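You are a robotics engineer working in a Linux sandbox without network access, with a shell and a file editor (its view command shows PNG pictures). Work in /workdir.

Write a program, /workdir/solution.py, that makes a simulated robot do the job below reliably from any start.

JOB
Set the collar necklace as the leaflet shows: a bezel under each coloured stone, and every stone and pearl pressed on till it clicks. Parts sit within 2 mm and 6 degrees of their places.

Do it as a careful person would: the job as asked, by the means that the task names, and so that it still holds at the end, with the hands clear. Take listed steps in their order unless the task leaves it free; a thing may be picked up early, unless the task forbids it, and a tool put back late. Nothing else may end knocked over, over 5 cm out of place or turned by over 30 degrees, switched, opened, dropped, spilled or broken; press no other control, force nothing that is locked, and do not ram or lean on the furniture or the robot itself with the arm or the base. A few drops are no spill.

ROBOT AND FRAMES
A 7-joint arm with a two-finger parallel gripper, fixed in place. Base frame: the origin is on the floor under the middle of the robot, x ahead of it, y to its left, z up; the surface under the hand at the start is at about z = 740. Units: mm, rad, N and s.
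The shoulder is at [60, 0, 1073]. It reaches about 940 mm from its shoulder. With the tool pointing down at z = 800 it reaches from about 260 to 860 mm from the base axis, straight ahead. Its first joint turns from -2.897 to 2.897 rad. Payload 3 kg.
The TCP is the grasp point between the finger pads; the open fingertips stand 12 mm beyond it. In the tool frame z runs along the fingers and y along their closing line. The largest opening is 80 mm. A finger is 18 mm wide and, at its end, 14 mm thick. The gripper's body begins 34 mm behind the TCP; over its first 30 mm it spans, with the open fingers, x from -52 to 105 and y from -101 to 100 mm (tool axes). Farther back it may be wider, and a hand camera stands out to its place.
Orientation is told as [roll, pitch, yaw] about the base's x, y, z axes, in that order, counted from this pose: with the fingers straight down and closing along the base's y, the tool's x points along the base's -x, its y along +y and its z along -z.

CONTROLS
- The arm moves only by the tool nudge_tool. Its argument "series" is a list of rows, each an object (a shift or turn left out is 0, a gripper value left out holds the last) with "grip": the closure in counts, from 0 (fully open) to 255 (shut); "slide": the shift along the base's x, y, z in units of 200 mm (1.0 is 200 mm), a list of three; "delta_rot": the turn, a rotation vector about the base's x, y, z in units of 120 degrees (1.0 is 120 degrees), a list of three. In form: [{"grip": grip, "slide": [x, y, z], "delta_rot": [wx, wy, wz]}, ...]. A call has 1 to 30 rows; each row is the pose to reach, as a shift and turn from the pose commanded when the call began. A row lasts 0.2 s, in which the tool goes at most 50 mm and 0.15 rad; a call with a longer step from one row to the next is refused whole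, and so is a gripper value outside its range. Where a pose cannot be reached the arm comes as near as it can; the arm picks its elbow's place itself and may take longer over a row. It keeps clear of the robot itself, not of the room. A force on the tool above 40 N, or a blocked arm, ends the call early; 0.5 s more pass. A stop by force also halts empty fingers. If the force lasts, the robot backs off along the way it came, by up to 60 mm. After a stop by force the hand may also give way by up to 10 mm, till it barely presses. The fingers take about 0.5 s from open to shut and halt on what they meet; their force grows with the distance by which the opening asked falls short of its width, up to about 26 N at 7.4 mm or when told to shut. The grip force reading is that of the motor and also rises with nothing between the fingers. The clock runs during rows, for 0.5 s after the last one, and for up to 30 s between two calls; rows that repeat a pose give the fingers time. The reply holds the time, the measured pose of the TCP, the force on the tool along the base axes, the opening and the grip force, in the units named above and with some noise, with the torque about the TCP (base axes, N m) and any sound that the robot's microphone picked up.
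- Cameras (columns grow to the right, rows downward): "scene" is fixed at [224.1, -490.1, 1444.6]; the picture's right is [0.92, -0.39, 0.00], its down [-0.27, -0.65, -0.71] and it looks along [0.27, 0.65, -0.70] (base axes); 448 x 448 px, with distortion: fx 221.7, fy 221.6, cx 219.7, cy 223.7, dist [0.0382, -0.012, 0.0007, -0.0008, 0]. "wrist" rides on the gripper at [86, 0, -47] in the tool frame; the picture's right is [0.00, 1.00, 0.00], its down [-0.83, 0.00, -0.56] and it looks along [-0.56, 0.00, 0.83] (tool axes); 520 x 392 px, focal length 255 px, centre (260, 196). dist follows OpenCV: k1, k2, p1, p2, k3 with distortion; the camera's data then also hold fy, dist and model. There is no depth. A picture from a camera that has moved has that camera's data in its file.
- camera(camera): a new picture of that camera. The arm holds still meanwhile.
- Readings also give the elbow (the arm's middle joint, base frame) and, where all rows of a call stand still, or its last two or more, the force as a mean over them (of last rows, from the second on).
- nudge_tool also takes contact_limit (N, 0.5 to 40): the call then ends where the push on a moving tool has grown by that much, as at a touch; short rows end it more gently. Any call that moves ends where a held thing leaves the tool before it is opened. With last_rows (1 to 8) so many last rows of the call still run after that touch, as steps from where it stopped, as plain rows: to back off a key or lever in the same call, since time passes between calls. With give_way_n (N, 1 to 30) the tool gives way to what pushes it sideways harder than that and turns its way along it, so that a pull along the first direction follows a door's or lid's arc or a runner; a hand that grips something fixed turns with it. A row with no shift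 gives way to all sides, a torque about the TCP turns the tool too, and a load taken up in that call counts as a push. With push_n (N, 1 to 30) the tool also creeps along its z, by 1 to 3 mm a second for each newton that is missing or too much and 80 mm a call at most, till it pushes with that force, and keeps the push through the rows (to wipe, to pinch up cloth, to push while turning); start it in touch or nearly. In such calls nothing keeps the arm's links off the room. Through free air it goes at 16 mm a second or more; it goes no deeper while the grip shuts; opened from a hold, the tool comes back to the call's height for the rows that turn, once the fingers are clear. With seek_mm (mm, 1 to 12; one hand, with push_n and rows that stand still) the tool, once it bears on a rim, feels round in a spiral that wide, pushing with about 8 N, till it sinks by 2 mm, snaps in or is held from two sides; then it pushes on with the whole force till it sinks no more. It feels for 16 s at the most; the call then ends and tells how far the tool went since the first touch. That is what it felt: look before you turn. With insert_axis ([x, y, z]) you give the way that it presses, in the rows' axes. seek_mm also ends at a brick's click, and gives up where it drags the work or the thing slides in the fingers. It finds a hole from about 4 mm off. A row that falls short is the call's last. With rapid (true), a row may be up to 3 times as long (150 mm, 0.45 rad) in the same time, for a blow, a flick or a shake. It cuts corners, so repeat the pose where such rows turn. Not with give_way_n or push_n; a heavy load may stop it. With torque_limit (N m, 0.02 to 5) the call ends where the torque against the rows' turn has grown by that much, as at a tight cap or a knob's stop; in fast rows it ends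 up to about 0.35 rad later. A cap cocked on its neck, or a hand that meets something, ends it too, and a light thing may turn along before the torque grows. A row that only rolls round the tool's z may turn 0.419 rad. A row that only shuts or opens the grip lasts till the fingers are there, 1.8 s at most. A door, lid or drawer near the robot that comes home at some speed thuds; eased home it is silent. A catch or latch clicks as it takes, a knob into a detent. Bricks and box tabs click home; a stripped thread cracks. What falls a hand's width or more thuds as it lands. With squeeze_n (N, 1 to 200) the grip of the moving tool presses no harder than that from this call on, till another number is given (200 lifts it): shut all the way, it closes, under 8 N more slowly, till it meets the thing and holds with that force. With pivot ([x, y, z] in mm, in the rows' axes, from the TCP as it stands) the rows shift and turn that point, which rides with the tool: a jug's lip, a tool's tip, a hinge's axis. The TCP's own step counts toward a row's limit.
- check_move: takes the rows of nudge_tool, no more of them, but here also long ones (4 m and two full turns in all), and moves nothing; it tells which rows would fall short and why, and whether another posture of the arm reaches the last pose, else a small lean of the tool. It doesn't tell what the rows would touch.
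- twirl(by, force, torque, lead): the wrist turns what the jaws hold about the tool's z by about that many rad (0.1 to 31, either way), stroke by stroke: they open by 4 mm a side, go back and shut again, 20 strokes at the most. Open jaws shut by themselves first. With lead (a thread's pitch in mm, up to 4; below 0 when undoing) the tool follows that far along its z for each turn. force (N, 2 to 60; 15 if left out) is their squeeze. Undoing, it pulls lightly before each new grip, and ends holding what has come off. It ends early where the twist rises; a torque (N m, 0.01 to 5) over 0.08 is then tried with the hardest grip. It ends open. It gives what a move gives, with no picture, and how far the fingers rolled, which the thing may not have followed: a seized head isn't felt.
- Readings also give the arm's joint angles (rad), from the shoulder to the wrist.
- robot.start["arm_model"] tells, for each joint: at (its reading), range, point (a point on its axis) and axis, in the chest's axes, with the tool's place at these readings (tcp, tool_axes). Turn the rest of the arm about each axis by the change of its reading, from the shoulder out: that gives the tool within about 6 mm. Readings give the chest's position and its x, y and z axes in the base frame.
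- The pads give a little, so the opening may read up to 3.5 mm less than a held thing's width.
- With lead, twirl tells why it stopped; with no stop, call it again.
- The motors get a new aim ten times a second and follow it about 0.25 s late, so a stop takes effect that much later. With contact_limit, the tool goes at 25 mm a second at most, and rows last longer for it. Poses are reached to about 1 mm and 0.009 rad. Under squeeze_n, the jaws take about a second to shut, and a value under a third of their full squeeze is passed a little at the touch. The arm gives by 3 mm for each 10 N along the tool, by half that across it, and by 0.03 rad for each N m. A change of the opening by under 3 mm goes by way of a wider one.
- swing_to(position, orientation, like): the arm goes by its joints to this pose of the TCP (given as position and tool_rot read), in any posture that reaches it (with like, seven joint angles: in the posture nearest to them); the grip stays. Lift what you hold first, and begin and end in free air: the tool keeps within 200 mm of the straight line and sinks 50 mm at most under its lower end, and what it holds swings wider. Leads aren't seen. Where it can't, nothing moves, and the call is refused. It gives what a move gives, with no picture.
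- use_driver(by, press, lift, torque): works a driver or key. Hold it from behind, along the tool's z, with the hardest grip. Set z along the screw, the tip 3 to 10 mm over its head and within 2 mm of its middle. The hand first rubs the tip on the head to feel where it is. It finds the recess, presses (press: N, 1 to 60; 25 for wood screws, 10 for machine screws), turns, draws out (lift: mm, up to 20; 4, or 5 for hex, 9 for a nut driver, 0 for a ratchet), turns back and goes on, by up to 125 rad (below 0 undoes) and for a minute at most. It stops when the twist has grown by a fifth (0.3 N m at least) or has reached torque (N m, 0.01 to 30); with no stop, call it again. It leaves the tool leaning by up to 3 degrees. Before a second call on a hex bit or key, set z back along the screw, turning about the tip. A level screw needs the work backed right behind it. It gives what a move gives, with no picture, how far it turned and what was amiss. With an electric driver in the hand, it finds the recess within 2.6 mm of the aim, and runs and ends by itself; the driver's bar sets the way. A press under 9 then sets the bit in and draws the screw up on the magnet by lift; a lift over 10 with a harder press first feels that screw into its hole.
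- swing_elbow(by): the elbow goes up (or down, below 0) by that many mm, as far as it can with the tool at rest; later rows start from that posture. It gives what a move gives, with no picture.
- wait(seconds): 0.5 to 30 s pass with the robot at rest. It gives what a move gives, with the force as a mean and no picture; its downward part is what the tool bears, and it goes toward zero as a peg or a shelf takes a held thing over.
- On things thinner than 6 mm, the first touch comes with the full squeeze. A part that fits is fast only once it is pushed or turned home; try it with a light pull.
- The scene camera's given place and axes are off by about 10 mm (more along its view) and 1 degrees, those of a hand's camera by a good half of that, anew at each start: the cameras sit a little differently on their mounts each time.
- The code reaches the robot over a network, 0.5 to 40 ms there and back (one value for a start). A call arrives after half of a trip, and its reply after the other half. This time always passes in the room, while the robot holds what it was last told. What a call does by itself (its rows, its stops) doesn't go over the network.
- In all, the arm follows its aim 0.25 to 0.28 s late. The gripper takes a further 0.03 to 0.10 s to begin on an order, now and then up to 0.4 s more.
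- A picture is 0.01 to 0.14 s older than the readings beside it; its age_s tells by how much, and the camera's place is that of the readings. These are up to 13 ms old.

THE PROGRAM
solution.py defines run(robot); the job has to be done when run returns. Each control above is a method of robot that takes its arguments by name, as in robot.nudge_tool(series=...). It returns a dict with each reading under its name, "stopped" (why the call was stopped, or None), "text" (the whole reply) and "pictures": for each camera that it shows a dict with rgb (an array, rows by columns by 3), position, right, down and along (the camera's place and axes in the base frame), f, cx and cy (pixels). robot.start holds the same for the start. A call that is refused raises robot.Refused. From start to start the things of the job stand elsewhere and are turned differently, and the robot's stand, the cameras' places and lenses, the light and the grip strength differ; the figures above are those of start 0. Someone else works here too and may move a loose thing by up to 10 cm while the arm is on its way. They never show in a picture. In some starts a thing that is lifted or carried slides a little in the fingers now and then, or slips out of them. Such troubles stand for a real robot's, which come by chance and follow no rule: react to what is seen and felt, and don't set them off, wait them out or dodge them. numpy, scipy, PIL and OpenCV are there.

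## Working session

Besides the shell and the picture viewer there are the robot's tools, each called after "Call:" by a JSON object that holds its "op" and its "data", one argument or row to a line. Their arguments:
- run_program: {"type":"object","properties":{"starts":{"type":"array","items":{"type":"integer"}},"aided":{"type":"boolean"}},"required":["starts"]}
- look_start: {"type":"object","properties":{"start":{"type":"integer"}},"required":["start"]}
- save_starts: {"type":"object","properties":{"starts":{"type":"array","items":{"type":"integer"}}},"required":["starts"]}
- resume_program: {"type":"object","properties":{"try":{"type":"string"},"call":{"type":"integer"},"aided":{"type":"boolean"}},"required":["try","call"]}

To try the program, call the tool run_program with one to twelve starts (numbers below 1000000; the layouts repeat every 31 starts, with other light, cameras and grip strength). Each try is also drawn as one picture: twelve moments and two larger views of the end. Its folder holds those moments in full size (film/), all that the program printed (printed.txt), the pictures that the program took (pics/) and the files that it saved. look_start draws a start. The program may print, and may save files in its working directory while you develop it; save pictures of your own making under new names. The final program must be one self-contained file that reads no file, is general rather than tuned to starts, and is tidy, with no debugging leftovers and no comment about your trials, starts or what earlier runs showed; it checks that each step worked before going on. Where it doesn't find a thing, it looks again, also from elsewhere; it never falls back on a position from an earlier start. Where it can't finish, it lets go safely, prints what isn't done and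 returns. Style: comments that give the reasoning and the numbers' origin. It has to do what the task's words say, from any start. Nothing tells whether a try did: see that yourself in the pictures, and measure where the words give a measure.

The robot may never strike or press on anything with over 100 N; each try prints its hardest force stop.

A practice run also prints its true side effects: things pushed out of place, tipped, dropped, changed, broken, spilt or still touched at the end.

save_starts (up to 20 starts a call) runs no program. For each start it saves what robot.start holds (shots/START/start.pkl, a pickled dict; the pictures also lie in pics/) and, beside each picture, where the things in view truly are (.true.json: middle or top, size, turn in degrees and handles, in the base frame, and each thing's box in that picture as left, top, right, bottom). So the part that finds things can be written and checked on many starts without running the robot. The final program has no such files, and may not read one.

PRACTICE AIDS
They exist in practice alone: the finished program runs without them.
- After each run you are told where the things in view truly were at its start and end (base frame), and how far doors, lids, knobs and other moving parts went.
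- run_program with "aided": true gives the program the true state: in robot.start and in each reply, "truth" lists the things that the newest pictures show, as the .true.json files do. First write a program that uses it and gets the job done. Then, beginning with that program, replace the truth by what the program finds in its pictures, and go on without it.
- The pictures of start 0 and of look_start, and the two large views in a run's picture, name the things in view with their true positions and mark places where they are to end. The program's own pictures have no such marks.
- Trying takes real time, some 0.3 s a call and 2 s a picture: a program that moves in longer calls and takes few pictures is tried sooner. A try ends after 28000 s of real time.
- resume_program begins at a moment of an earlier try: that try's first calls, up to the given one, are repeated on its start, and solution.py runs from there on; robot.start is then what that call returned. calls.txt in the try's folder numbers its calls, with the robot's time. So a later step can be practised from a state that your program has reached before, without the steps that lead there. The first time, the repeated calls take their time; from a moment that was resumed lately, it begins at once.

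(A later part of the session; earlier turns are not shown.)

```bash
cd /workdir && ls -la . src dev && cat src/10_geometry.py src/20_collar.py
```

```text
.:
total 68
drwxr-xr-x  9 agent agent  4096 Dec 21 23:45 .
drwxr-xr-x 22 root  root   4096 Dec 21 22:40 ..
drwxr-xr-x  2 agent agent  4096 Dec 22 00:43 dev
drwxr-xr-x  2 agent agent  4096 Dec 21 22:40 pics
drwxr-xr-x 23 agent agent  4096 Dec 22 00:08 runs
drwxr-xr-x 18 agent agent  4096 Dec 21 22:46 shots
-rw-r--r--  1 agent agent 32569 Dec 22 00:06 solution.py
drwxr-xr-x  2 agent agent  4096 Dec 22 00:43 src
drwxr-xr-x  3 agent agent  4096 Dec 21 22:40 start0
drwxr-xr-x  2 agent agent  4096 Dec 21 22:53 view

dev:
total 96
drwxr-xr-x 2 agent agent 4096 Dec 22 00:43 .
drwxr-xr-x 9 agent agent 4096 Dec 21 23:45 ..
-rw-r--r-- 1 agent agent  392 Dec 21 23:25 X0.npy
-rw-r--r-- 1 agent agent 2988 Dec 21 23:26 base.py
-rw-r--r-- 1 agent agent  772 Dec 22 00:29 boards.py
-rw-r--r-- 1 agent agent 2348 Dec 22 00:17 cal.pkl
-rw-r--r-- 1 agent agent 1502 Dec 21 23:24 cal1.py
-rw-r--r-- 1 agent agent 2348 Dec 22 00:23 cal2.pkl
-rw-r--r-- 1 agent agent 2172 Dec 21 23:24 cal2.py
-rw-r--r-- 1 agent agent 1465 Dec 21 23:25 cal3.py
-rw-r--r-- 1 agent agent 3343 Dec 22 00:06 collect.py
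-rw-r--r-- 1 agent agent  543 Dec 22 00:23 err.py
-rw-r--r-- 1 agent agent 1918 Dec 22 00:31 fit1.py
-rw-r--r-- 1 agent agent  826 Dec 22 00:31 fit2.py
-rw-r--r-- 1 agent agent 2618 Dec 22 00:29 frames.pkl
-rw-r--r-- 1 agent agent  926 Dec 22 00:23 load.py
-rw-r--r-- 1 agent agent  868 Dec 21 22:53 mont.py
-rw-r--r-- 1 agent agent 1647 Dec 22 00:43 plan.py
-rw-r--r-- 1 agent agent  981 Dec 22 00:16 recal.py
-rw-r--r-- 1 agent agent 2140 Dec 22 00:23 recal2.py
-rw-r--r-- 1 agent agent 1408 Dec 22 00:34 surv.py
-rw-r--r-- 1 agent agent  368 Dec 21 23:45 t_coarse.py
-rw-r--r-- 1 agent agent 1182 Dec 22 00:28 tune.py
-rw-r--r-- 1 agent agent  192 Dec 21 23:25 x0.npy

src:
total 72
drwxr-xr-x 2 agent agent  4096 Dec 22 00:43 .
drwxr-xr-x 9 agent agent  4096 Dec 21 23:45 ..
-rw-r--r-- 1 agent agent  6520 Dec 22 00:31 10_geometry.py
-rw-r--r-- 1 agent agent  7245 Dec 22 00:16 20_collar.py
-rw-r--r-- 1 agent agent  8662 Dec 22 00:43 30_bench.py
-rw-r--r-- 1 agent agent 13880 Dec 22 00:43 40_parts.py
-rw-r--r-- 1 agent agent  5978 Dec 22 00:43 50_arm.py
-rw-r--r-- 1 agent agent  3490 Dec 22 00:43 55_routes.py
-rw-r--r-- 1 agent agent  7869 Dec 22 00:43 60_grips.py
from functools import cached_property

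import cv2
import numpy as np
from scipy import ndimage
from scipy.optimize import least_squares
from scipy.spatial.transform import Rotation

UP = np.array([0.0, 0.0, 1.0])
DEG = np.pi / 180


# ---------------------------------------------------------------------------------------------
# Geometry
# ---------------------------------------------------------------------------------------------

def wrap(angle):
    return (angle + np.pi) % (2 * np.pi) - np.pi


def unit(vectors):
    return vectors / np.maximum(np.linalg.norm(vectors, axis=-1, keepdims=True), 1e-9)


def heading(angle):
    """The level unit vector(s) at this angle from the base's x."""
    angle = np.asarray(angle, float)
    return np.stack([np.cos(angle), np.sin(angle), np.zeros_like(angle)], -1)


def grid(*axes):
    """Every combination of the axes' values, one to a row."""
    return np.stack(np.meshgrid(*axes, indexing="ij"), -1).reshape(-1, len(axes))


def read(image, pixels):
    """The image at a 2-d array of pixels; 0 outside it. OpenCV takes 32766 rows at most."""
    pixels = pixels.astype(np.float32)
    return np.concatenate([cv2.remap(image, pixels[k:k + 30000], None, cv2.INTER_LINEAR)
                           for k in range(0, len(pixels), 30000)])


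def tool_axes(yaw, lean):
    """The tool's x, y, z as columns. The hand camera looks toward yaw; a lean above 0 swings
    the fingertips that way too, about the closing line."""
    yaw, lean = np.broadcast_arrays(np.asarray(yaw, float), np.asarray(lean, float))
    y = heading(yaw + np.pi / 2)
    z = heading(yaw) * np.sin(lean)[..., None] - UP * np.cos(lean)[..., None]
    return np.stack([np.cross(y, z), y, z], -1)


class Frame:
    """A level frame on the bench: u points away from the person at work, v to their left."""

    def __init__(self, x, y, z, yaw):
        self.origin, self.yaw = np.array([x, y, z], float), float(yaw)
        self.axes = np.column_stack([heading(yaw), heading(yaw + np.pi / 2), UP])

    def to_base(self, local):
        return self.origin + np.asarray(local, float) @ self.axes.T

    def to_local(self, points):
        return (np.asarray(points, float) - self.origin) @ self.axes


# Corners of a finger in the tool's axes, y counted outward from its pad. It is 18 by 14 mm at its
# end, 12 mm beyond the TCP, and thickens toward the gripper's body, 34 mm behind the TCP.
TIP = 12.0
FINGER = np.array([(x * wide, y * thick, z) for wide, thick, z in ((9, 14, TIP), (9, 16, -6), (11, 28, -34))
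                   for x in (-1, 1) for y in (0, 1)], float)


def both_fingers(points, opening):
    return [(points + [0, opening / 2, 0]) * [1, side, 1] for side in (-1, 1)]


class View:
    """A picture with its camera. mount is the camera's error on its mount: a shift (mm) and a
    rotation vector, both in the camera's own axes. hand is (TCP, tool axes, opening)."""

    def __init__(self, picture, mount=np.zeros(6), hand=None):
        self.hand = hand
        self.rgb = np.ascontiguousarray(picture["rgb"])
        left, _, right = np.linalg.svd(np.column_stack([picture[k] for k in ("right", "down", "along")]))
        self.given = np.array(picture["position"], float), left @ right
        self.focal = np.array([picture["f"], picture.get("fy", picture["f"])])
        self.centre = np.array([picture["cx"], picture["cy"]])
        self.radial = picture.get("dist", [0.0, 0.0])[:2]
        self.set_mount(mount)

    def set_mount(self, mount):
        position, axes = self.given
        self.eye = position + axes @ mount[:3]
        self.axes = axes @ Rotation.from_rotvec(mount[3:6]).as_matrix()

    def project(self, points):
        """Pixels of base-frame points; what is behind the camera lands far outside."""
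        seen = (points - self.eye) @ self.axes
        flat = np.clip(seen[..., :2] / np.maximum(seen[..., 2:], 1e-3), -2, 2)
        if self.radial[0]:
            r2 = (flat ** 2).sum(-1, keepdims=True)
            flat = flat * (1 + self.radial[0] * r2 + self.radial[1] * r2 ** 2)
        return flat * self.focal + self.centre

    def scale(self, point):
        """Pixels to a mm at that point."""
        return self.focal[0] / max((point - self.eye) @ self.axes[:, 2], 1.0)

    def shows(self, pixels, border=0):
        rows, columns = self.rgb.shape[:2]
        x, y = pixels[..., 0], pixels[..., 1]
        return (x >= border) & (x <= columns - 1 - border) & (y >= border) & (y <= rows - 1 - border)

    def unhidden(self, margin=4):
        """1 where the picture shows the room, 0 on the fingers and that many pixels round them."""
        mask = np.ones(self.rgb.shape[:2], np.float32)
        if self.hand:
            position, axes, opening = self.hand
            for finger in both_fingers(FINGER, opening):
                cv2.fillConvexPoly(mask, cv2.convexHull(self.project(position + finger @ axes.T).astype(np.int32)), 0)
        return cv2.erode(mask, np.ones((2 * margin + 1,) * 2, np.uint8))

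    def sample(self, image, points):
        """The image at a 2-d array of base-frame points; 0 outside the picture."""
        return read(image, self.project(points))

    def sees(self, point, radius):
        """Is a disc of that radius round the point in the picture and clear of the fingers?"""
        return self.sample(self.room, point + radius * heading([np.arange(8) * np.pi / 4])).min() > 0.99

    @cached_property
    def room(self):
        return self.unhidden(2)

    @cached_property
    def edges(self):
        """The direction of each pixel's colour edge as (cos, sin) of twice its angle. Its length is near 1
        on the crest of any sharp edge, in shadow or in light, and small on grain and on soft shadows."""
        rgb = cv2.GaussianBlur(self.rgb.astype(np.float32), (0, 0), 0.7)
        gx, gy = (cv2.Scharr(rgb, -1, dx, 1 - dx, scale=1 / 32) for dx in (1, 0))
        doubled = np.dstack([(gx * gx - gy * gy).mean(2), 2 * (gx * gy).mean(2)])
        strength = np.sqrt(np.linalg.norm(doubled, axis=2)) + 1e-6
        crest = cv2.dilate(strength, np.ones((5, 5), np.uint8))
        faint = 0.02 * (cv2.blur(rgb.mean(2), (7, 7)) + 30)
        edges = doubled / (strength * (crest + faint))[..., None]
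        return (edges - 0.7 * cv2.GaussianBlur(edges, (0, 0), 2.0)) * (1.6 * self.room)[..., None]

    def log_grey(self):
        """In logarithms a shadow only adds a constant; the offset keeps the grain in the dark small."""
        return np.log(self.rgb.astype(np.float32).mean(2) + 12)


# ---------------------------------------------------------------------------------------------
# The collar
# ---------------------------------------------------------------------------------------------

# Measured in overhead pictures. The collar's frame has its origin in the middle of the neck ring,
# at the height of the bench top. Angles count from the collar's front (-u) toward +v.
BENCH_Z = 740.0
BLOCK_BOX = (-143, 70, -130, 130)
BLOCK_TOP, PLATE_TOP, STUD_MIDDLE, STUD_TOP = 24.0, 26.0, 28.2, 34.5
RING_RADIUS = 64
PLATE_EDGE = [(0, 133), (20, 133), (40, 133), (60, 132), (70, 130), (75, 124), (80, 114), (85, 98), (90, 66)]
STUD_PLACES = [(111.7, 21.5 * k) for k in range(-3, 4)] + [(79.8, a) for a in (-53.7, -17.0, 17.0, 53.7)]


def on_collar(radius, degrees, height=0.0):
    return np.array([-radius * np.cos(degrees * DEG), radius * np.sin(degrees * DEG), height])


STUDS = np.array([on_collar(radius, degrees, STUD_MIDDLE) for radius, degrees in STUD_PLACES])


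def collar_template(yaw, cell, half):
    """The dark crescent on its pale block from above (rows along x, columns along y), and its mask."""
    def draw(image, local, value):
        corners = Frame(0, 0, 0, yaw).to_base(local)[:, 1::-1] / cell + half
        cv2.fillPoly(image, [np.round(corners * 16).astype(np.int32)], value, shift=4)

    mask = np.zeros((2 * half + 1,) * 2, np.float32)
    u0, u1, v0, v1 = BLOCK_BOX
    draw(mask, [(u0, v0, 0), (u1, v0, 0), (u1, v1, 0), (u0, v1, 0)], 1.0)
    image = np.ones_like(mask)
    outline = [on_collar(r, -a) for a, r in PLATE_EDGE[::-1]] + [on_collar(r, a) for a, r in PLATE_EDGE]
    draw(image, outline + [on_collar(RING_RADIUS, a) for a in range(90, -91, -15)], 0.0)
    return cv2.GaussianBlur(image, (0, 0), 0.7), mask


def match_collar(view):
    """The likeliest place of the collar in one picture, within the arm's reach: (correlation, Frame)."""
    cell, half = 8.0, 25
    xs, ys = np.arange(-300, 1100, cell), np.arange(-1050, 1050, cell)
    plane = grid(xs, ys, [BENCH_Z + PLATE_TOP]).reshape(len(xs), len(ys), 3)
    grey = cv2.GaussianBlur(view.log_grey(), (0, 0), 0.8)
    shown = np.floor(view.sample(view.unhidden(15), plane) + 0.01)
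    top = view.sample(grey - grey.mean(), plane) * shown
    reach = np.hypot(plane[..., 0], plane[..., 1])
    best = 0.0, None
    for yaw in np.arange(-120, 121, 7.5) * DEG:
        pattern, mask = collar_template(yaw, cell, half)

        def total(image, kernel):
            return cv2.filter2D(image, -1, kernel * mask, borderType=cv2.BORDER_CONSTANT)

        # Correlation over the shown cells alone, so that a collar cut by the picture's edge counts.
        n = np.maximum(total(shown, 1), 1)
        a, b = total(top, 1) / n, total(shown, pattern) / n
        spread = (total(top * top, 1) / n - a * a + 0.01) * (total(shown, pattern ** 2) / n - b * b + 0.01)
        score = (total(top, pattern) / n - a * b) / np.sqrt(np.maximum(spread, 1e-6)) * np.sqrt(n / mask.sum())
        # The collar's front is toward the robot's side of the bench.
        facing = plane[..., :2] @ heading(yaw)[:2] > 0.3 * reach
        score[~facing | (reach < 300) | (reach > 950)] = 0
        i, j = np.unravel_index(score.argmax(), score.shape)
        if score[i, j] > best[0]:
            best = float(score[i, j]), Frame(xs[i], ys[j], BENCH_Z, yaw)
    return best


def goldness(view):
    """High on yellow metal, about 0 on the blue plate and in its white glare."""
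    rgb = cv2.GaussianBlur(view.rgb.astype(np.float32), (0, 0), 0.7)
    return (rgb[..., :2].mean(2) - rgb[..., 2]) / (rgb.mean(2) + 25)


def match_studs(view, guess):
    """Slides the stud pattern round a rough guess: (how gold the middling stud is, Frame).
    The height is searched too, since it stands in for the camera's unknown error along its view."""
    cell, half = 2.0, 110
    steps = np.arange(-half, half + 1) * cell
    ring = np.zeros((11, 11), np.uint8)
    cv2.circle(ring, (5, 5), 4, 1)
    gold, best = goldness(view), (0.0, guess)
    for lift in range(-21, 22, 7):
        plane = grid(steps, steps, [STUD_MIDDLE + lift]).reshape(len(steps), len(steps), 3)
        top = cv2.GaussianBlur(view.sample(gold, guess.to_base(plane)), (0, 0), 0.8)
        # A stud is golder than everything 8 mm from it, which the rim and the ring are not.
        spots = cv2.dilate(top - cv2.dilate(top, ring), np.ones((2, 2), np.uint8))
        for turn in np.arange(-12, 13, 1.5) * DEG:
            cells = np.round(Frame(0, 0, 0, turn).to_base(STUDS)[:, :2] / cell).astype(int) + half
            stack = np.array([spots[i - 25:i + 26, j - 25:j + 26] for i, j in cells])
            score = np.clip(stack, 0, 0.3).mean(0)
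            i, j = np.unravel_index(score.argmax(), score.shape)
            if score[i, j] > best[0]:
                origin = guess.to_base([(i - 25.5) * cell, (j - 25.5) * cell, lift])
                best = float(score[i, j]), Frame(*origin, guess.yaw + turn)
    return best


def find_studs(view, collar, slack, among=range(len(STUDS))):
    """{stud: pixel of its middle} for the bare studs seen within slack mm of where they should be."""
    gold, found = goldness(view), {}
    for stud in among:
        point = collar.to_base(STUDS[stud])
        pixel, scale = view.project(point), view.scale(point)
        half = int((7 + slack) * scale) + 2
        if not view.shows(pixel, half + 1):
            continue
        x, y = np.round(pixel).astype(int)
        patch = gold[y - half:y + half + 1, x - half:x + half + 1]
        plate, metal = np.percentile(patch, 25), np.sort(patch, axis=None)[-int(15 * scale ** 2) - 1]
        if metal - plate < 0.25:
            continue
        fine = cv2.resize(patch, None, fx=4, fy=4, interpolation=cv2.INTER_CUBIC)
        blobs = ndimage.binary_fill_holes(fine > plate + 0.45 * (metal - plate)).astype(np.uint8)
        _, _, stats, middles = cv2.connectedComponentsWithStats(blobs)
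        for (left, top, width, height, area), middle in zip(stats[1:], middles[1:]):
            whole = min(left, top) > 0 and max(left + width, top + height) < len(fine)
            # A stud's outline (a 9.5 mm flange and its post) covers about 80 square mm.
            if whole and 50 < area / (4 * scale) ** 2 < 125:
                found[stud] = np.array([x, y]) - half + (middle + 0.5) / 4 - 0.5
    return found


def adjust(sightings, collar, mount, bench_z=BENCH_Z, z_doubt=15.0):
    """The camera's mount and the collar's frame that best explain all [(view, studs found)]:
    (mount, collar, median error in pixels)."""
    def errors(x):
        frame, rows = Frame(*x[6:]), []
        for view, found in sightings:
            view.set_mount(x[:6])
            rows += [view.project(frame.to_base(STUDS[stud])) - pixel for stud, pixel in found.items()]
        # The stated tolerances keep the first, still ambiguous, views in bounds.
        return np.concatenate(rows + [x[:3] / 25, x[3:6] / 0.04, [(x[8] - bench_z) / z_doubt]])

    fit = least_squares(errors, np.r_[mount, collar.origin, collar.yaw], loss="soft_l1", f_scale=0.4,
                        x_scale=[1, 1, 1, 0.005, 0.005, 0.005, 1, 1, 1, 0.01])
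    return fit.x[:6], Frame(*fit.x[6:]), float(np.median(np.abs(errors(fit.x)[:-7])))
```

```bash
cd /workdir && cat src/30_bench.py src/40_parts.py
```

```text
# ---------------------------------------------------------------------------------------------
# The bead boards, the leaflet, and what the hand must keep clear of
# ---------------------------------------------------------------------------------------------

BOARD_HALF, BOARD_TOP = 105.0, 6.0
# The leaflet is an A3 sheet leaning back on a stand; its frame is at the middle of its lower edge.
SHEET_HALF, SHEET_LENGTH, SHEET_LEAN, STAND_DEPTH = 210.0, 306.0, 30 * DEG, 195.0
# On the sheet, as (to the left, up): the middles of its eight drawn collars, and its ruled lines.
DRAWN_COLLARS = [(150, 180), (50, 180), (-50, 180), (-148, 180), (150, 47), (50, 47), (-50, 60), (-150, 52)]
RULED_UP, RULED_ACROSS = (-201, -100.7, 0, 100.7, 201), (10, 141.5)
# The bench's front edge, and how far the hand may go to either side: a wall and a basket stand beyond.
FRONT_EDGE, WORK_HALF_WIDTH = -196, 630


def contrast(views, collar, places, dark, pale, limit=0.5):
    """How much darker the points `dark` are than their partners in `pale`, for a thing standing at
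    each of the places (u, v, turn) in the collar's frame. A pair counts up to limit; hidden, as 0."""
    u, v = heading(collar.yaw + places[:, 2:]), heading(collar.yaw + places[:, 2:] + np.pi / 2)
    origins = collar.to_base(places * [1, 1, 0])[:, None]
    points = [(origins + u * p[:, :1] + v * p[:, 1:2] + UP * p[:, 2:]).astype(np.float32) for p in (dark, pale)]
    total = 0
    for view in views:
        image = np.dstack([cv2.GaussianBlur(view.log_grey(), (0, 0), 0.8), view.unhidden()])
        a, b = (view.sample(image, p) for p in points)
        total = total + (np.clip(b[..., 0] - a[..., 0], -limit, limit) * (a[..., 1] * b[..., 1] > 0.99)).mean(1)
    return total / len(views)


def best_place(score, middle, rounds):
    """A grid search over (u, v, turn); each round is (half range, step) in mm and in degrees."""
    for half, step, half_turn, step_turn in rounds:
        shifts = np.arange(-half, half + 0.01, step)
        places = middle + grid(shifts, shifts, np.arange(-half_turn, half_turn + 0.01, step_turn) * DEG)
        scores = score(places, step)
        middle = places[scores.argmax()]
    return middle, float(scores.max())


def find_leaflet(views, collar):
    """(Frame, contrast) of the leaflet behind the collar: roughly by its dark drawings, then by its lines."""
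    def on_sheet(points):
        w, s = np.reshape(points, (-1, 2)).T
        return np.column_stack([s * np.sin(SHEET_LEAN), w, s * np.cos(SHEET_LEAN)])

    def scorer(dark, pale, limit=0.5):
        return lambda places, _: contrast(views, collar, places, on_sheet(dark), on_sheet(pale), limit)

    drawn = np.array(DRAWN_COLLARS)[:, None]
    place, score = best_place(scorer(drawn + [(-30, 5), (-12, -7), (12, -7), (30, 5)],
                                     drawn + [(-10, 24), (-25, -28), (25, -28), (10, 24)]),
                              np.array([220.0, 0, 0]), [(200, 12.5, 35, 5), (15, 3, 6, 1)])
    upright, level = grid(RULED_UP, [20, 100, 155, 228]), grid([-175, -125, -75, -25, 25, 75, 125, 175], RULED_ACROSS)
    place, _ = best_place(scorer(np.vstack([upright, upright, level, level]),
                                 np.vstack([upright - [4, 0], upright + [4, 0], level - [0, 4], level + [0, 4]]), 0.06),
                          place, [(18, 1.5, 6, 0.5)])
    return Frame(*collar.to_base(place * [1, 1, 0]), collar.yaw + place[2]), score


def find_board(views, collar, side):
    """(Frame, contrast) of the dark square to that side (1 left, -1 right) of the setting block."""
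    def square_outline(half):
        along = np.linspace(-90, 90, 6)
        return np.array([(*p, BOARD_TOP) for t in along for s in (-half, half) for p in ((s, t), (t, s))])

    def score(places, step):
        # The dark felt ends 1 mm short of the board's edge. Across so few mm a soft shadow changes little.
        gap = max(step, 0.6)
        return contrast(views, collar, places, square_outline(BOARD_HALF - 1 - gap),
                        square_outline(BOARD_HALF - 1 + gap), 0.3)

    place, found = best_place(score, np.array([-30.0, 310.0 * side, 0]), [(90, 4, 12, 2), (4, 1, 2, 0.5), (1, 0.25, 0.5, 0.25)])
    return Frame(*collar.to_base(place * [1, 1, 0]), collar.yaw + place[2]), found


def spread(xs, ys, zs):
    return grid(np.linspace(*xs), np.linspace(*ys), zs)


# The hand's underside in the tool's axes, 25 mm apart at the most: the gripper's body, the camera
# on its stalk, and both again higher up with the wrist, for the leaflet that leans over the bench.
HAND_BODY = np.vstack([spread((-52, 52, 6), (-101, 101, 10), [-34]), spread((70, 105, 3), (-45, 45, 5), [-34]),
                       spread((-52, 105, 5), (-101, 101, 7), [-100]), spread((-70, 70, 4), (-70, 70, 4), [-200])])


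class HeightMap:
    """The height of whatever stands on the bench, in cells of 1 mm in the collar's frame."""
    LOW = np.array([-350, -750])

    def __init__(self, collar):
        self.collar = collar
        self.heights = np.zeros((900, 1500), np.float32)
        self.widened = {}

    def cells(self, points):
        cells = np.round(self.collar.to_local(points)[..., :2] - self.LOW).astype(int)
        return np.clip(cells, 0, np.array(self.heights.shape) - 1)

    def add(self, points, top):
        """Raises the convex hull of the points (base frame) to that height over the bench."""
        cells = self.cells(points)
        low, high = cells.min(0), cells.max(0) + 1
        window = self.heights[low[0]:high[0], low[1]:high[1]]
        hull = cv2.convexHull((cells - low)[:, ::-1].astype(np.int32))
        np.maximum(window, cv2.fillConvexPoly(np.zeros_like(window), hull, float(top)), out=window)
        self.widened = {}

    def add_box(self, frame, u0, u1, v0, v1, top):
        self.add(frame.to_base(grid([u0, u1], [v0, v1], [0])), top)

    def add_disc(self, middle, radius, top):
        self.add(middle + radius * heading(np.arange(0, 360, 22.5) * DEG), top)

    def with_parts(self, parts):
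        other = HeightMap(self.collar)
        other.heights = self.heights.copy()
        for part in parts:
            other.add(part.rims(), part.centre[2] + part.shape.extent(part.axis[2]) - self.collar.origin[2])
        return other

    def under(self, points, margin=0):
        """The z (base frame) of what lies under the points, with everything taken that many mm wider
        on all sides (or narrower, below 0)."""
        if margin not in self.widened:
            disc = cv2.getStructuringElement(cv2.MORPH_ELLIPSE, (2 * abs(margin) + 1,) * 2)
            self.widened[margin] = (cv2.dilate if margin > 0 else cv2.erode)(self.heights, disc)
        cells = self.cells(points)
        return self.widened[margin][cells[..., 0], cells[..., 1]] + self.collar.origin[2]

    def clearance(self, positions, axes, points, margin):
        """The least height of these tool points over the map, for each pose."""
        placed = positions[..., None, :] + points @ np.swapaxes(axes, -1, -2)
        return (placed[..., 2] - self.under(placed, margin)).min(-1)

    def in_sight(self, eyes, target):
        """For each eye: does nothing stand between it and the target?"""
        rays = target + unit(eyes - target)[..., None, :] * np.arange(12, 150, 4)[:, None]
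        return (rays[..., 2] > self.under(rays)).all(-1)


def fixed_things(collar, boards, leaflet):
    """The map without the parts."""
    things = HeightMap(collar)
    for board in boards:
        things.add_box(board, -BOARD_HALF, BOARD_HALF, -BOARD_HALF, BOARD_HALF, BOARD_TOP)
    things.add_box(collar, -145, 74, -135, 135, BLOCK_TOP)
    outline = [on_collar(r, -a) for a, r in PLATE_EDGE[::-1]] + [on_collar(r, a) for a, r in PLATE_EDGE]
    things.add(collar.to_base(outline), PLATE_TOP)
    for angle in range(0, 360, 3):
        things.add_disc(collar.to_base(on_collar(RING_RADIUS, angle)), 2.5, PLATE_TOP + 2)
    # The block's wooden stops, beside the collar and behind it.
    for box in ((-50, -23, 124, 136), (-50, -23, -136, -124), (59, 72, -46, 46)):
        things.add_box(collar, *box, 32)
    for stud in collar.to_base(STUDS):
        things.add_disc(stud, 4.8, PLATE_TOP + 2)
        things.add_disc(stud, 2.6, STUD_TOP)
    # The leaflet as a ramp, taken 4 mm too large for the error of its fit.
    for up in np.arange(0, SHEET_LENGTH, 6):
        things.add_box(leaflet, up * np.sin(SHEET_LEAN) - 4, STAND_DEPTH, -SHEET_HALF - 4, SHEET_HALF + 4,
                       (up + 6) * np.cos(SHEET_LEAN))
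    for side in (-1, 1):
        things.add_box(collar, -350, 550, side * WORK_HALF_WIDTH, side * 750, 600)
    return things


# ---------------------------------------------------------------------------------------------
# The parts and how they are seen
# ---------------------------------------------------------------------------------------------

class Shape:
    """A cylinder with a dome that begins at its shoulder, and circles (radius, height, side) that show
    on its top (side 1) or its underside (side -1). Heights count from its underside; grip is that of
    the fingertips when it is set."""

    def __init__(self, radius, shoulder, height, grip, circles=()):
        self.radius, self.shoulder, self.height, self.grip, self.circles = radius, shoulder, height, grip, circles
        self.is_bezel = shoulder == height

    def extent(self, cosine):
        """How far it reaches from its centre in a direction whose angle with its axis has that cosine."""
        sine = np.sqrt(np.maximum(1 - cosine ** 2, 0))
        rim = self.radius * sine + np.where(cosine > 0, self.shoulder - self.height / 2, -self.height / 2) * cosine
        return np.maximum(rim, self.height / 2 * cosine)


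# Sizes as measured in close pictures. The fingertips stay 2 mm over the plate, or over the bezel's rim.
BEZEL = Shape(13.5, 6.9, 6.9, 2.0, [(10.8, 5.6, 1), (5.0, 2.3, 1), (5.0, 0.0, -1)])
LARGE_BEZEL = Shape(16.5, 6.9, 6.9, 2.0, [(13.7, 5.8, 1), (5.0, 2.4, 1), (5.0, 0.0, -1)])
STONE, LARGE_STONE, PEARL = Shape(9.8, 13.7, 17.0, 6.5), Shape(12.7, 14.3, 18.0, 6.5), Shape(7.35, 10.4, 13.0, 3.0)
# Each kind's shape and tint (see tint_of). A lamp's colour cast shifts a tint by about 0.05.
KINDS = {"large gold bezel": (LARGE_BEZEL, (0.40, 0.055)), "gold bezel": (BEZEL, (0.40, 0.055)),
         "silver bezel": (BEZEL, (0.07, 0.005)), "red stone": (LARGE_STONE, (0.42, -0.21)),
         "teal stone": (STONE, (-0.16, 0.15)), "orange stone": (STONE, (0.46, -0.03)),
         "purple stone": (STONE, (-0.03, -0.19)), "pearl": (PEARL, (0.09, 0.005))}


def cone(axis, degrees, count):
    """That many directions, at that angle all round the axis."""
    first = unit(np.cross(axis, [0.8, 0.6, 0.01]))
    around = heading(np.arange(count) * 2 * np.pi / count)[:, :2] @ np.array([first, np.cross(axis, first)])
    return axis * np.cos(degrees * DEG) + around * np.sin(degrees * DEG)


def square(half, step):
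    return grid(*[np.arange(-half, half + 0.01, step)] * 2, [0.0])


class Part:
    """foot is the point under its centre, at the height of its lowest point."""

    def __init__(self, kind, foot, axis=UP, score=0.0):
        self.kind, self.shape, self.foot, self.axis, self.score = kind, KINDS[kind][0], foot, axis, score
        self.centre = foot + self.shape.extent(-axis[2]) * UP
        self.tilt = np.arccos(np.clip(axis[2], -1, 1))

    def ring(self, radius, height):
        return self.centre + (height - self.shape.height / 2) * self.axis + radius * cone(self.axis, 90, 16)

    def covers(self, centre):
        """Is that too near for another part's centre?"""
        return np.hypot(*(centre - self.centre)[:2]) < self.shape.radius + 6

    def rims(self):
        return np.vstack([self.ring(self.shape.radius, height) for height in (0, self.shape.shoulder)])


def outline(shape, centres, axes, eye, count):
    """Where the part shows edges from that eye, for each pose: points, and the stretch of edge that
    each stands for as a vector (0 where it is hidden). It is worked out with x toward the eye."""
    toward = eye - centres
    rise = (toward * axes).sum(1, keepdims=True)
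    front = unit(toward - rise * axes + 1e-6)
    level = np.maximum((toward * front).sum(1, keepdims=True), 1e-3)
    radius, dome = shape.radius, shape.height - shape.shoulder + 1e-6
    # The line of sight grazes the wall at x = wall, and the dome (a paraboloid) at x = brow.
    wall = np.minimum(radius ** 2 / level, radius)
    brow = np.clip(-rise * radius ** 2 / (2 * dome * level), -radius, radius)
    angles = (np.arange(count) + 0.5) * 2 * np.pi / count
    cos, sin, n = np.cos(angles), np.sin(angles), count // 8

    def circle(r, height, weight):
        arc = weight * r * 2 * np.pi / count
        return r * cos, r * sin, height, -sin * arc, cos * arc, 0

    # A crease inside the silhouette is fainter than the silhouette, and counts half.
    near = radius * cos > wall
    pieces = [circle(radius, shape.shoulder, np.where(near, np.where(brow > wall, 1, 0.5), radius * cos > brow)),
              circle(radius, 0, np.where(near, np.where(rise > 0, 1, 0.5), rise < 0))]
    pieces += [circle(r, height, np.clip(4 * side * rise / np.hypot(rise, level) - 0.6, 0, 1))
               for r, height, side in shape.circles]
    pieces.append((wall, np.sqrt(radius ** 2 - wall ** 2) * np.repeat([-1, 1], n),
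                   np.tile(np.arange(n) + 0.5, 2) * shape.shoulder / n, 0, 0, shape.shoulder / n))
    step = np.sqrt(radius ** 2 - brow ** 2) / n
    y = (np.arange(-n, n) + 0.5) * step
    pieces.append((brow, y, shape.height - dome * (brow ** 2 + y ** 2) / radius ** 2,
                   0, step, -2 * dome * y * step / radius ** 2))
    local = np.concatenate([np.stack(np.broadcast_arrays(*piece, rise)[:6], -1) for piece in pieces], 1)
    frames = np.stack([front, np.cross(axes, front), axes], 1)
    return (centres - axes * shape.height / 2)[:, None] + local[..., :3] @ frames, local[..., 3:] @ frames


def edge_scores(shape, view, centres, axes, shifts, count=24):
    """For each pose (rows) and each small shift of it (columns): how much of the picture's edges the
    outline explains, in circumferences of the part. Where an edge is under 0.15, it counts against."""
    points, runs = outline(shape, centres, axes, view.eye, count)
    shown = np.abs(runs).sum((0, 2)) > 1e-3
    points, runs = points[:, shown], runs[:, shown]
    pixels = view.project(points)
    x, y = np.moveaxis(view.project(points + runs * 0.1) - pixels, -1, 0)
    middle = centres.mean(0)
    length, whole = np.hypot(x, y) + 1e-9, 0.1 * 2 * np.pi * shape.radius * view.scale(middle)
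    weights = np.stack([y * y - x * x, -2 * x * y], -1) / (length * whole)[..., None]
    slides = (view.project(middle + shifts) - view.project(middle)).astype(np.float32)
    places = pixels.astype(np.float32)[:, None] + slides[:, None]
    edges = read(view.edges, places.reshape(-1, pixels.shape[1], 2)).reshape(len(axes), len(shifts), -1)
    found = (edges @ weights.reshape(len(axes), -1, 1).astype(np.float32))[..., 0]
    return found - 0.15 * length.sum(1, keepdims=True) / whole


def best_parts(kind, views, foot, axes, shifts, keep=1, count=24):
    """The best shift for each of the best few axes. Upright is by far the commonest way to lie, and
    a bezel on its head the rarest, so a tilt must earn its keep."""
    shape = KINDS[kind][0]
    centres = foot + shape.extent(-axes[:, 2:]) * UP
    scores = np.mean([edge_scores(shape, view, centres, axes, shifts, count) for view in views], 0)
    scores -= np.interp(axes[:, 2:], [-1, -0.5, -0.1, 0, 0.1, 0.99, 1],
                        [0.15 if shape.is_bezel else 0.05, 0.07, 0.07, 0.02, 0.07, 0.03, 0])
    return [Part(kind, foot + shifts[scores[k].argmax()], axes[k], float(scores[k].max()))
            for k in np.argsort(-scores.max(1))[:keep]]


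def refined(part, views, *rounds):
    """Climbs to the nearest best pose; each round is a step in mm and one in degrees."""
    for step, turn in rounds:
        axes = np.vstack([part.axis, cone(part.axis, turn, 6), cone(part.axis, 2 * turn, 12)])
        if part.tilt < 12 * DEG:
            axes = np.vstack([UP, axes])
        elif abs(part.axis[2]) < 0.2:
            axes = np.vstack([unit(axes[:7] * [1, 1, 0]), axes])
        part, = best_parts(part.kind, views, part.foot, axes, square(3 * step, step))
    return part


def socket_shows(part, views):
    """Above 0 where the underside of a stone faces the camera and its socket is dark, as it must be;
    below 0 where it is not. This tells the two ends apart, whose outlines are much alike."""
    total = 0.0
    for view in views:
        facing = np.clip(-2.5 * unit(view.eye - part.centre) @ part.axis - 0.75, 0, 1)
        hole, face = np.median(view.sample(view.rgb, np.array([part.ring(1.2, 0), part.ring(5.3, 0)])).max(2), 1)
        total += facing * np.clip(0.75 - hole / (face + 1), -0.2, 0.2)
    return 0.0 if part.shape.is_bezel else total / len(views)


def unlikely_rest(part, ground):
    """A penalty for a pose that cuts into the ground, floats over it, or is tilted with no edge to lean on."""
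    rims = part.rims()
    # Edges are known to 3 mm.
    low, high = ground.under(rims, -3), ground.under(rims, 3)
    leans = 6 * DEG < part.tilt < 75 * DEG or 105 * DEG < part.tilt < 160 * DEG
    return (0.3 * ((low - rims[:, 2]).max() > 2) + 0.15 * (part.foot[2] - high.max() > 2)
            + 0.15 * (leans and high.max() - part.foot[2] < 1.5))


def fit_part(kind, views, guess, doubt, ground):
    """The best resting pose within doubt mm of the guess: upright, with one side on an edge, on its
    side or on its head."""
    is_bezel = KINDS[kind][0].is_bezel
    tilted = np.vstack([cone(UP, 12, 6), cone(UP, 24, 12), -UP] + ([] if is_bezel else [cone(UP, 90, 24)]))
    heights, cells = np.unique(ground.under(guess + square(16, 2)), return_counts=True)
    starts = []
    for z in heights[np.argsort(-cells)[:2]]:
        for axes, keep in ((UP[None], 1), (tilted, 3)):
            starts += best_parts(kind, views, np.r_[guess[:2], z], axes, square(doubt, 0.8), keep, 16)

    def judged(part, *rounds):
        part = refined(part, views, *rounds)
        part.score += socket_shows(part, views) - unlikely_rest(part, ground)
        return part

    best = max((judged(part, (0.4, 4)) for part in starts), key=lambda part: part.score)
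    ends = [best] if is_bezel else [best, judged(Part(kind, best.foot, -best.axis), (0.6, 5))]
    return max((judged(part, (0.25, 2.5), (0.12, 1.2)) for part in ends), key=lambda part: part.score)


def tint_of(views, points):
    """(red against blue, green against both) at the points. Glare only pales a colour, so the view
    with the strongest one counts."""
    tints = []
    for view in views:
        rgb = view.sample(view.rgb, points[None])[0] + 4.0
        r, g, b = np.median(rgb / rgb.sum(1, keepdims=True), 0)
        tints.append(np.array([r - b, (2 * g - r - b) / np.sqrt(3)]))
    return max(tints, key=lambda tint: np.hypot(tint[0] - 0.07, tint[1]))


def off_colour(kind, tint):
    """A penalty that is 0 within the spread of that kind's tint, and 0.3 at the next kind's."""
    return max(0.0, 2 * np.hypot(*(tint - KINDS[kind][1]) * [1, 2]) - 0.2)


def too_dull(part, views):
    """A penalty for a pearl that is no brighter than its surroundings: a board's corner, or a bezel's hole."""
    ratios = []
    for view in views:
        round_sight = cone(unit(view.eye - part.centre), 90, 16)
        shades = view.sample(view.rgb, part.centre + np.array([4 * round_sight, 14 * round_sight])).mean(2)
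        inside, outside = np.percentile(shades, 70, axis=1)
        ratios.append(inside / (outside + 1))
    return np.clip(1.0 - max(ratios), 0, 0.4) if part.shape is PEARL else 0.0


def identify(views, guess, doubt, ground):
    """The part that best explains what the views show at the guess (a centre)."""
    tint = tint_of(views, guess + np.vstack([r * cone(UP, 90, 12) for r in (6.5, 8)]))
    parts = [fit_part(kind, views, guess, doubt, ground)
             for kind in sorted(KINDS, key=lambda kind: off_colour(kind, tint))[:3]]
    for part in parts:
        face = np.vstack([part.ring(r * part.shape.radius, 0.7 * part.shape.shoulder) for r in (0.5, 0.7)])
        part.score -= off_colour(part.kind, tint_of(views, face)) + too_dull(part, views)
    return max(parts, key=lambda part: part.score * np.sqrt(part.shape.radius))


def views_of(views, ground, point, radius):
    """The three nearest views that show the point and so many mm round it."""
    views = [view for view in views if view.sees(point, radius) and ground.in_sight(view.eye, point + 4 * UP)]
    return sorted(views, key=lambda view: np.linalg.norm(view.eye - point))[:3]


def likely_places(views, ground, tiles):
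    """Centres in the tiles (32 mm square) where a view shows something like an upright part, the
    likeliest first. The outline is worked out once for each tile and slid over it."""
    rows = []
    for tile in tiles:
        tile = np.r_[tile[:2], np.median(ground.under(tile + square(16, 4)))]
        for view in views_of(views, ground, tile + 6 * UP, 0)[:2]:
            # An edge's crest is about 1.5 pixels wide.
            shifts = square(16, np.clip(1.5 / view.scale(tile), 0.8, 2)) @ ground.collar.axes.T
            for shape in (BEZEL, LARGE_BEZEL, STONE, LARGE_STONE, PEARL):
                centre = tile + UP * shape.height / 2
                scores = edge_scores(shape, view, centre[None], UP[None], shifts, 16)[0]
                rows += [(scores[k], *(centre + shifts[k])) for k in np.argsort(-scores)[:30] if scores[k] > 0.13]
    places = []
    for _, *centre in sorted(rows, reverse=True):
        if all(np.hypot(*(centre - other)[:2]) > 16 for other in places):
            places.append(np.array(centre))
    return places


def find_parts(views, ground, tiles):
    """All the parts in the tiles. Real ones score 0.25 to 1.2; shadows and corners, mostly under 0.2."""
    found = []
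    for place in likely_places(views, ground, tiles):
        near = views_of(views, ground, place, 12)
        if near and not any(part.covers(place) for part in found if part.score > 0.4):
            found.append(identify(near, place, 6, ground))
    parts = []
    for part in sorted(found, key=lambda part: -part.score * np.sqrt(part.shape.radius)):
        if part.score > 0.18 and not any(other.covers(part.centre) for other in parts):
            parts.append(part)
    return parts
```

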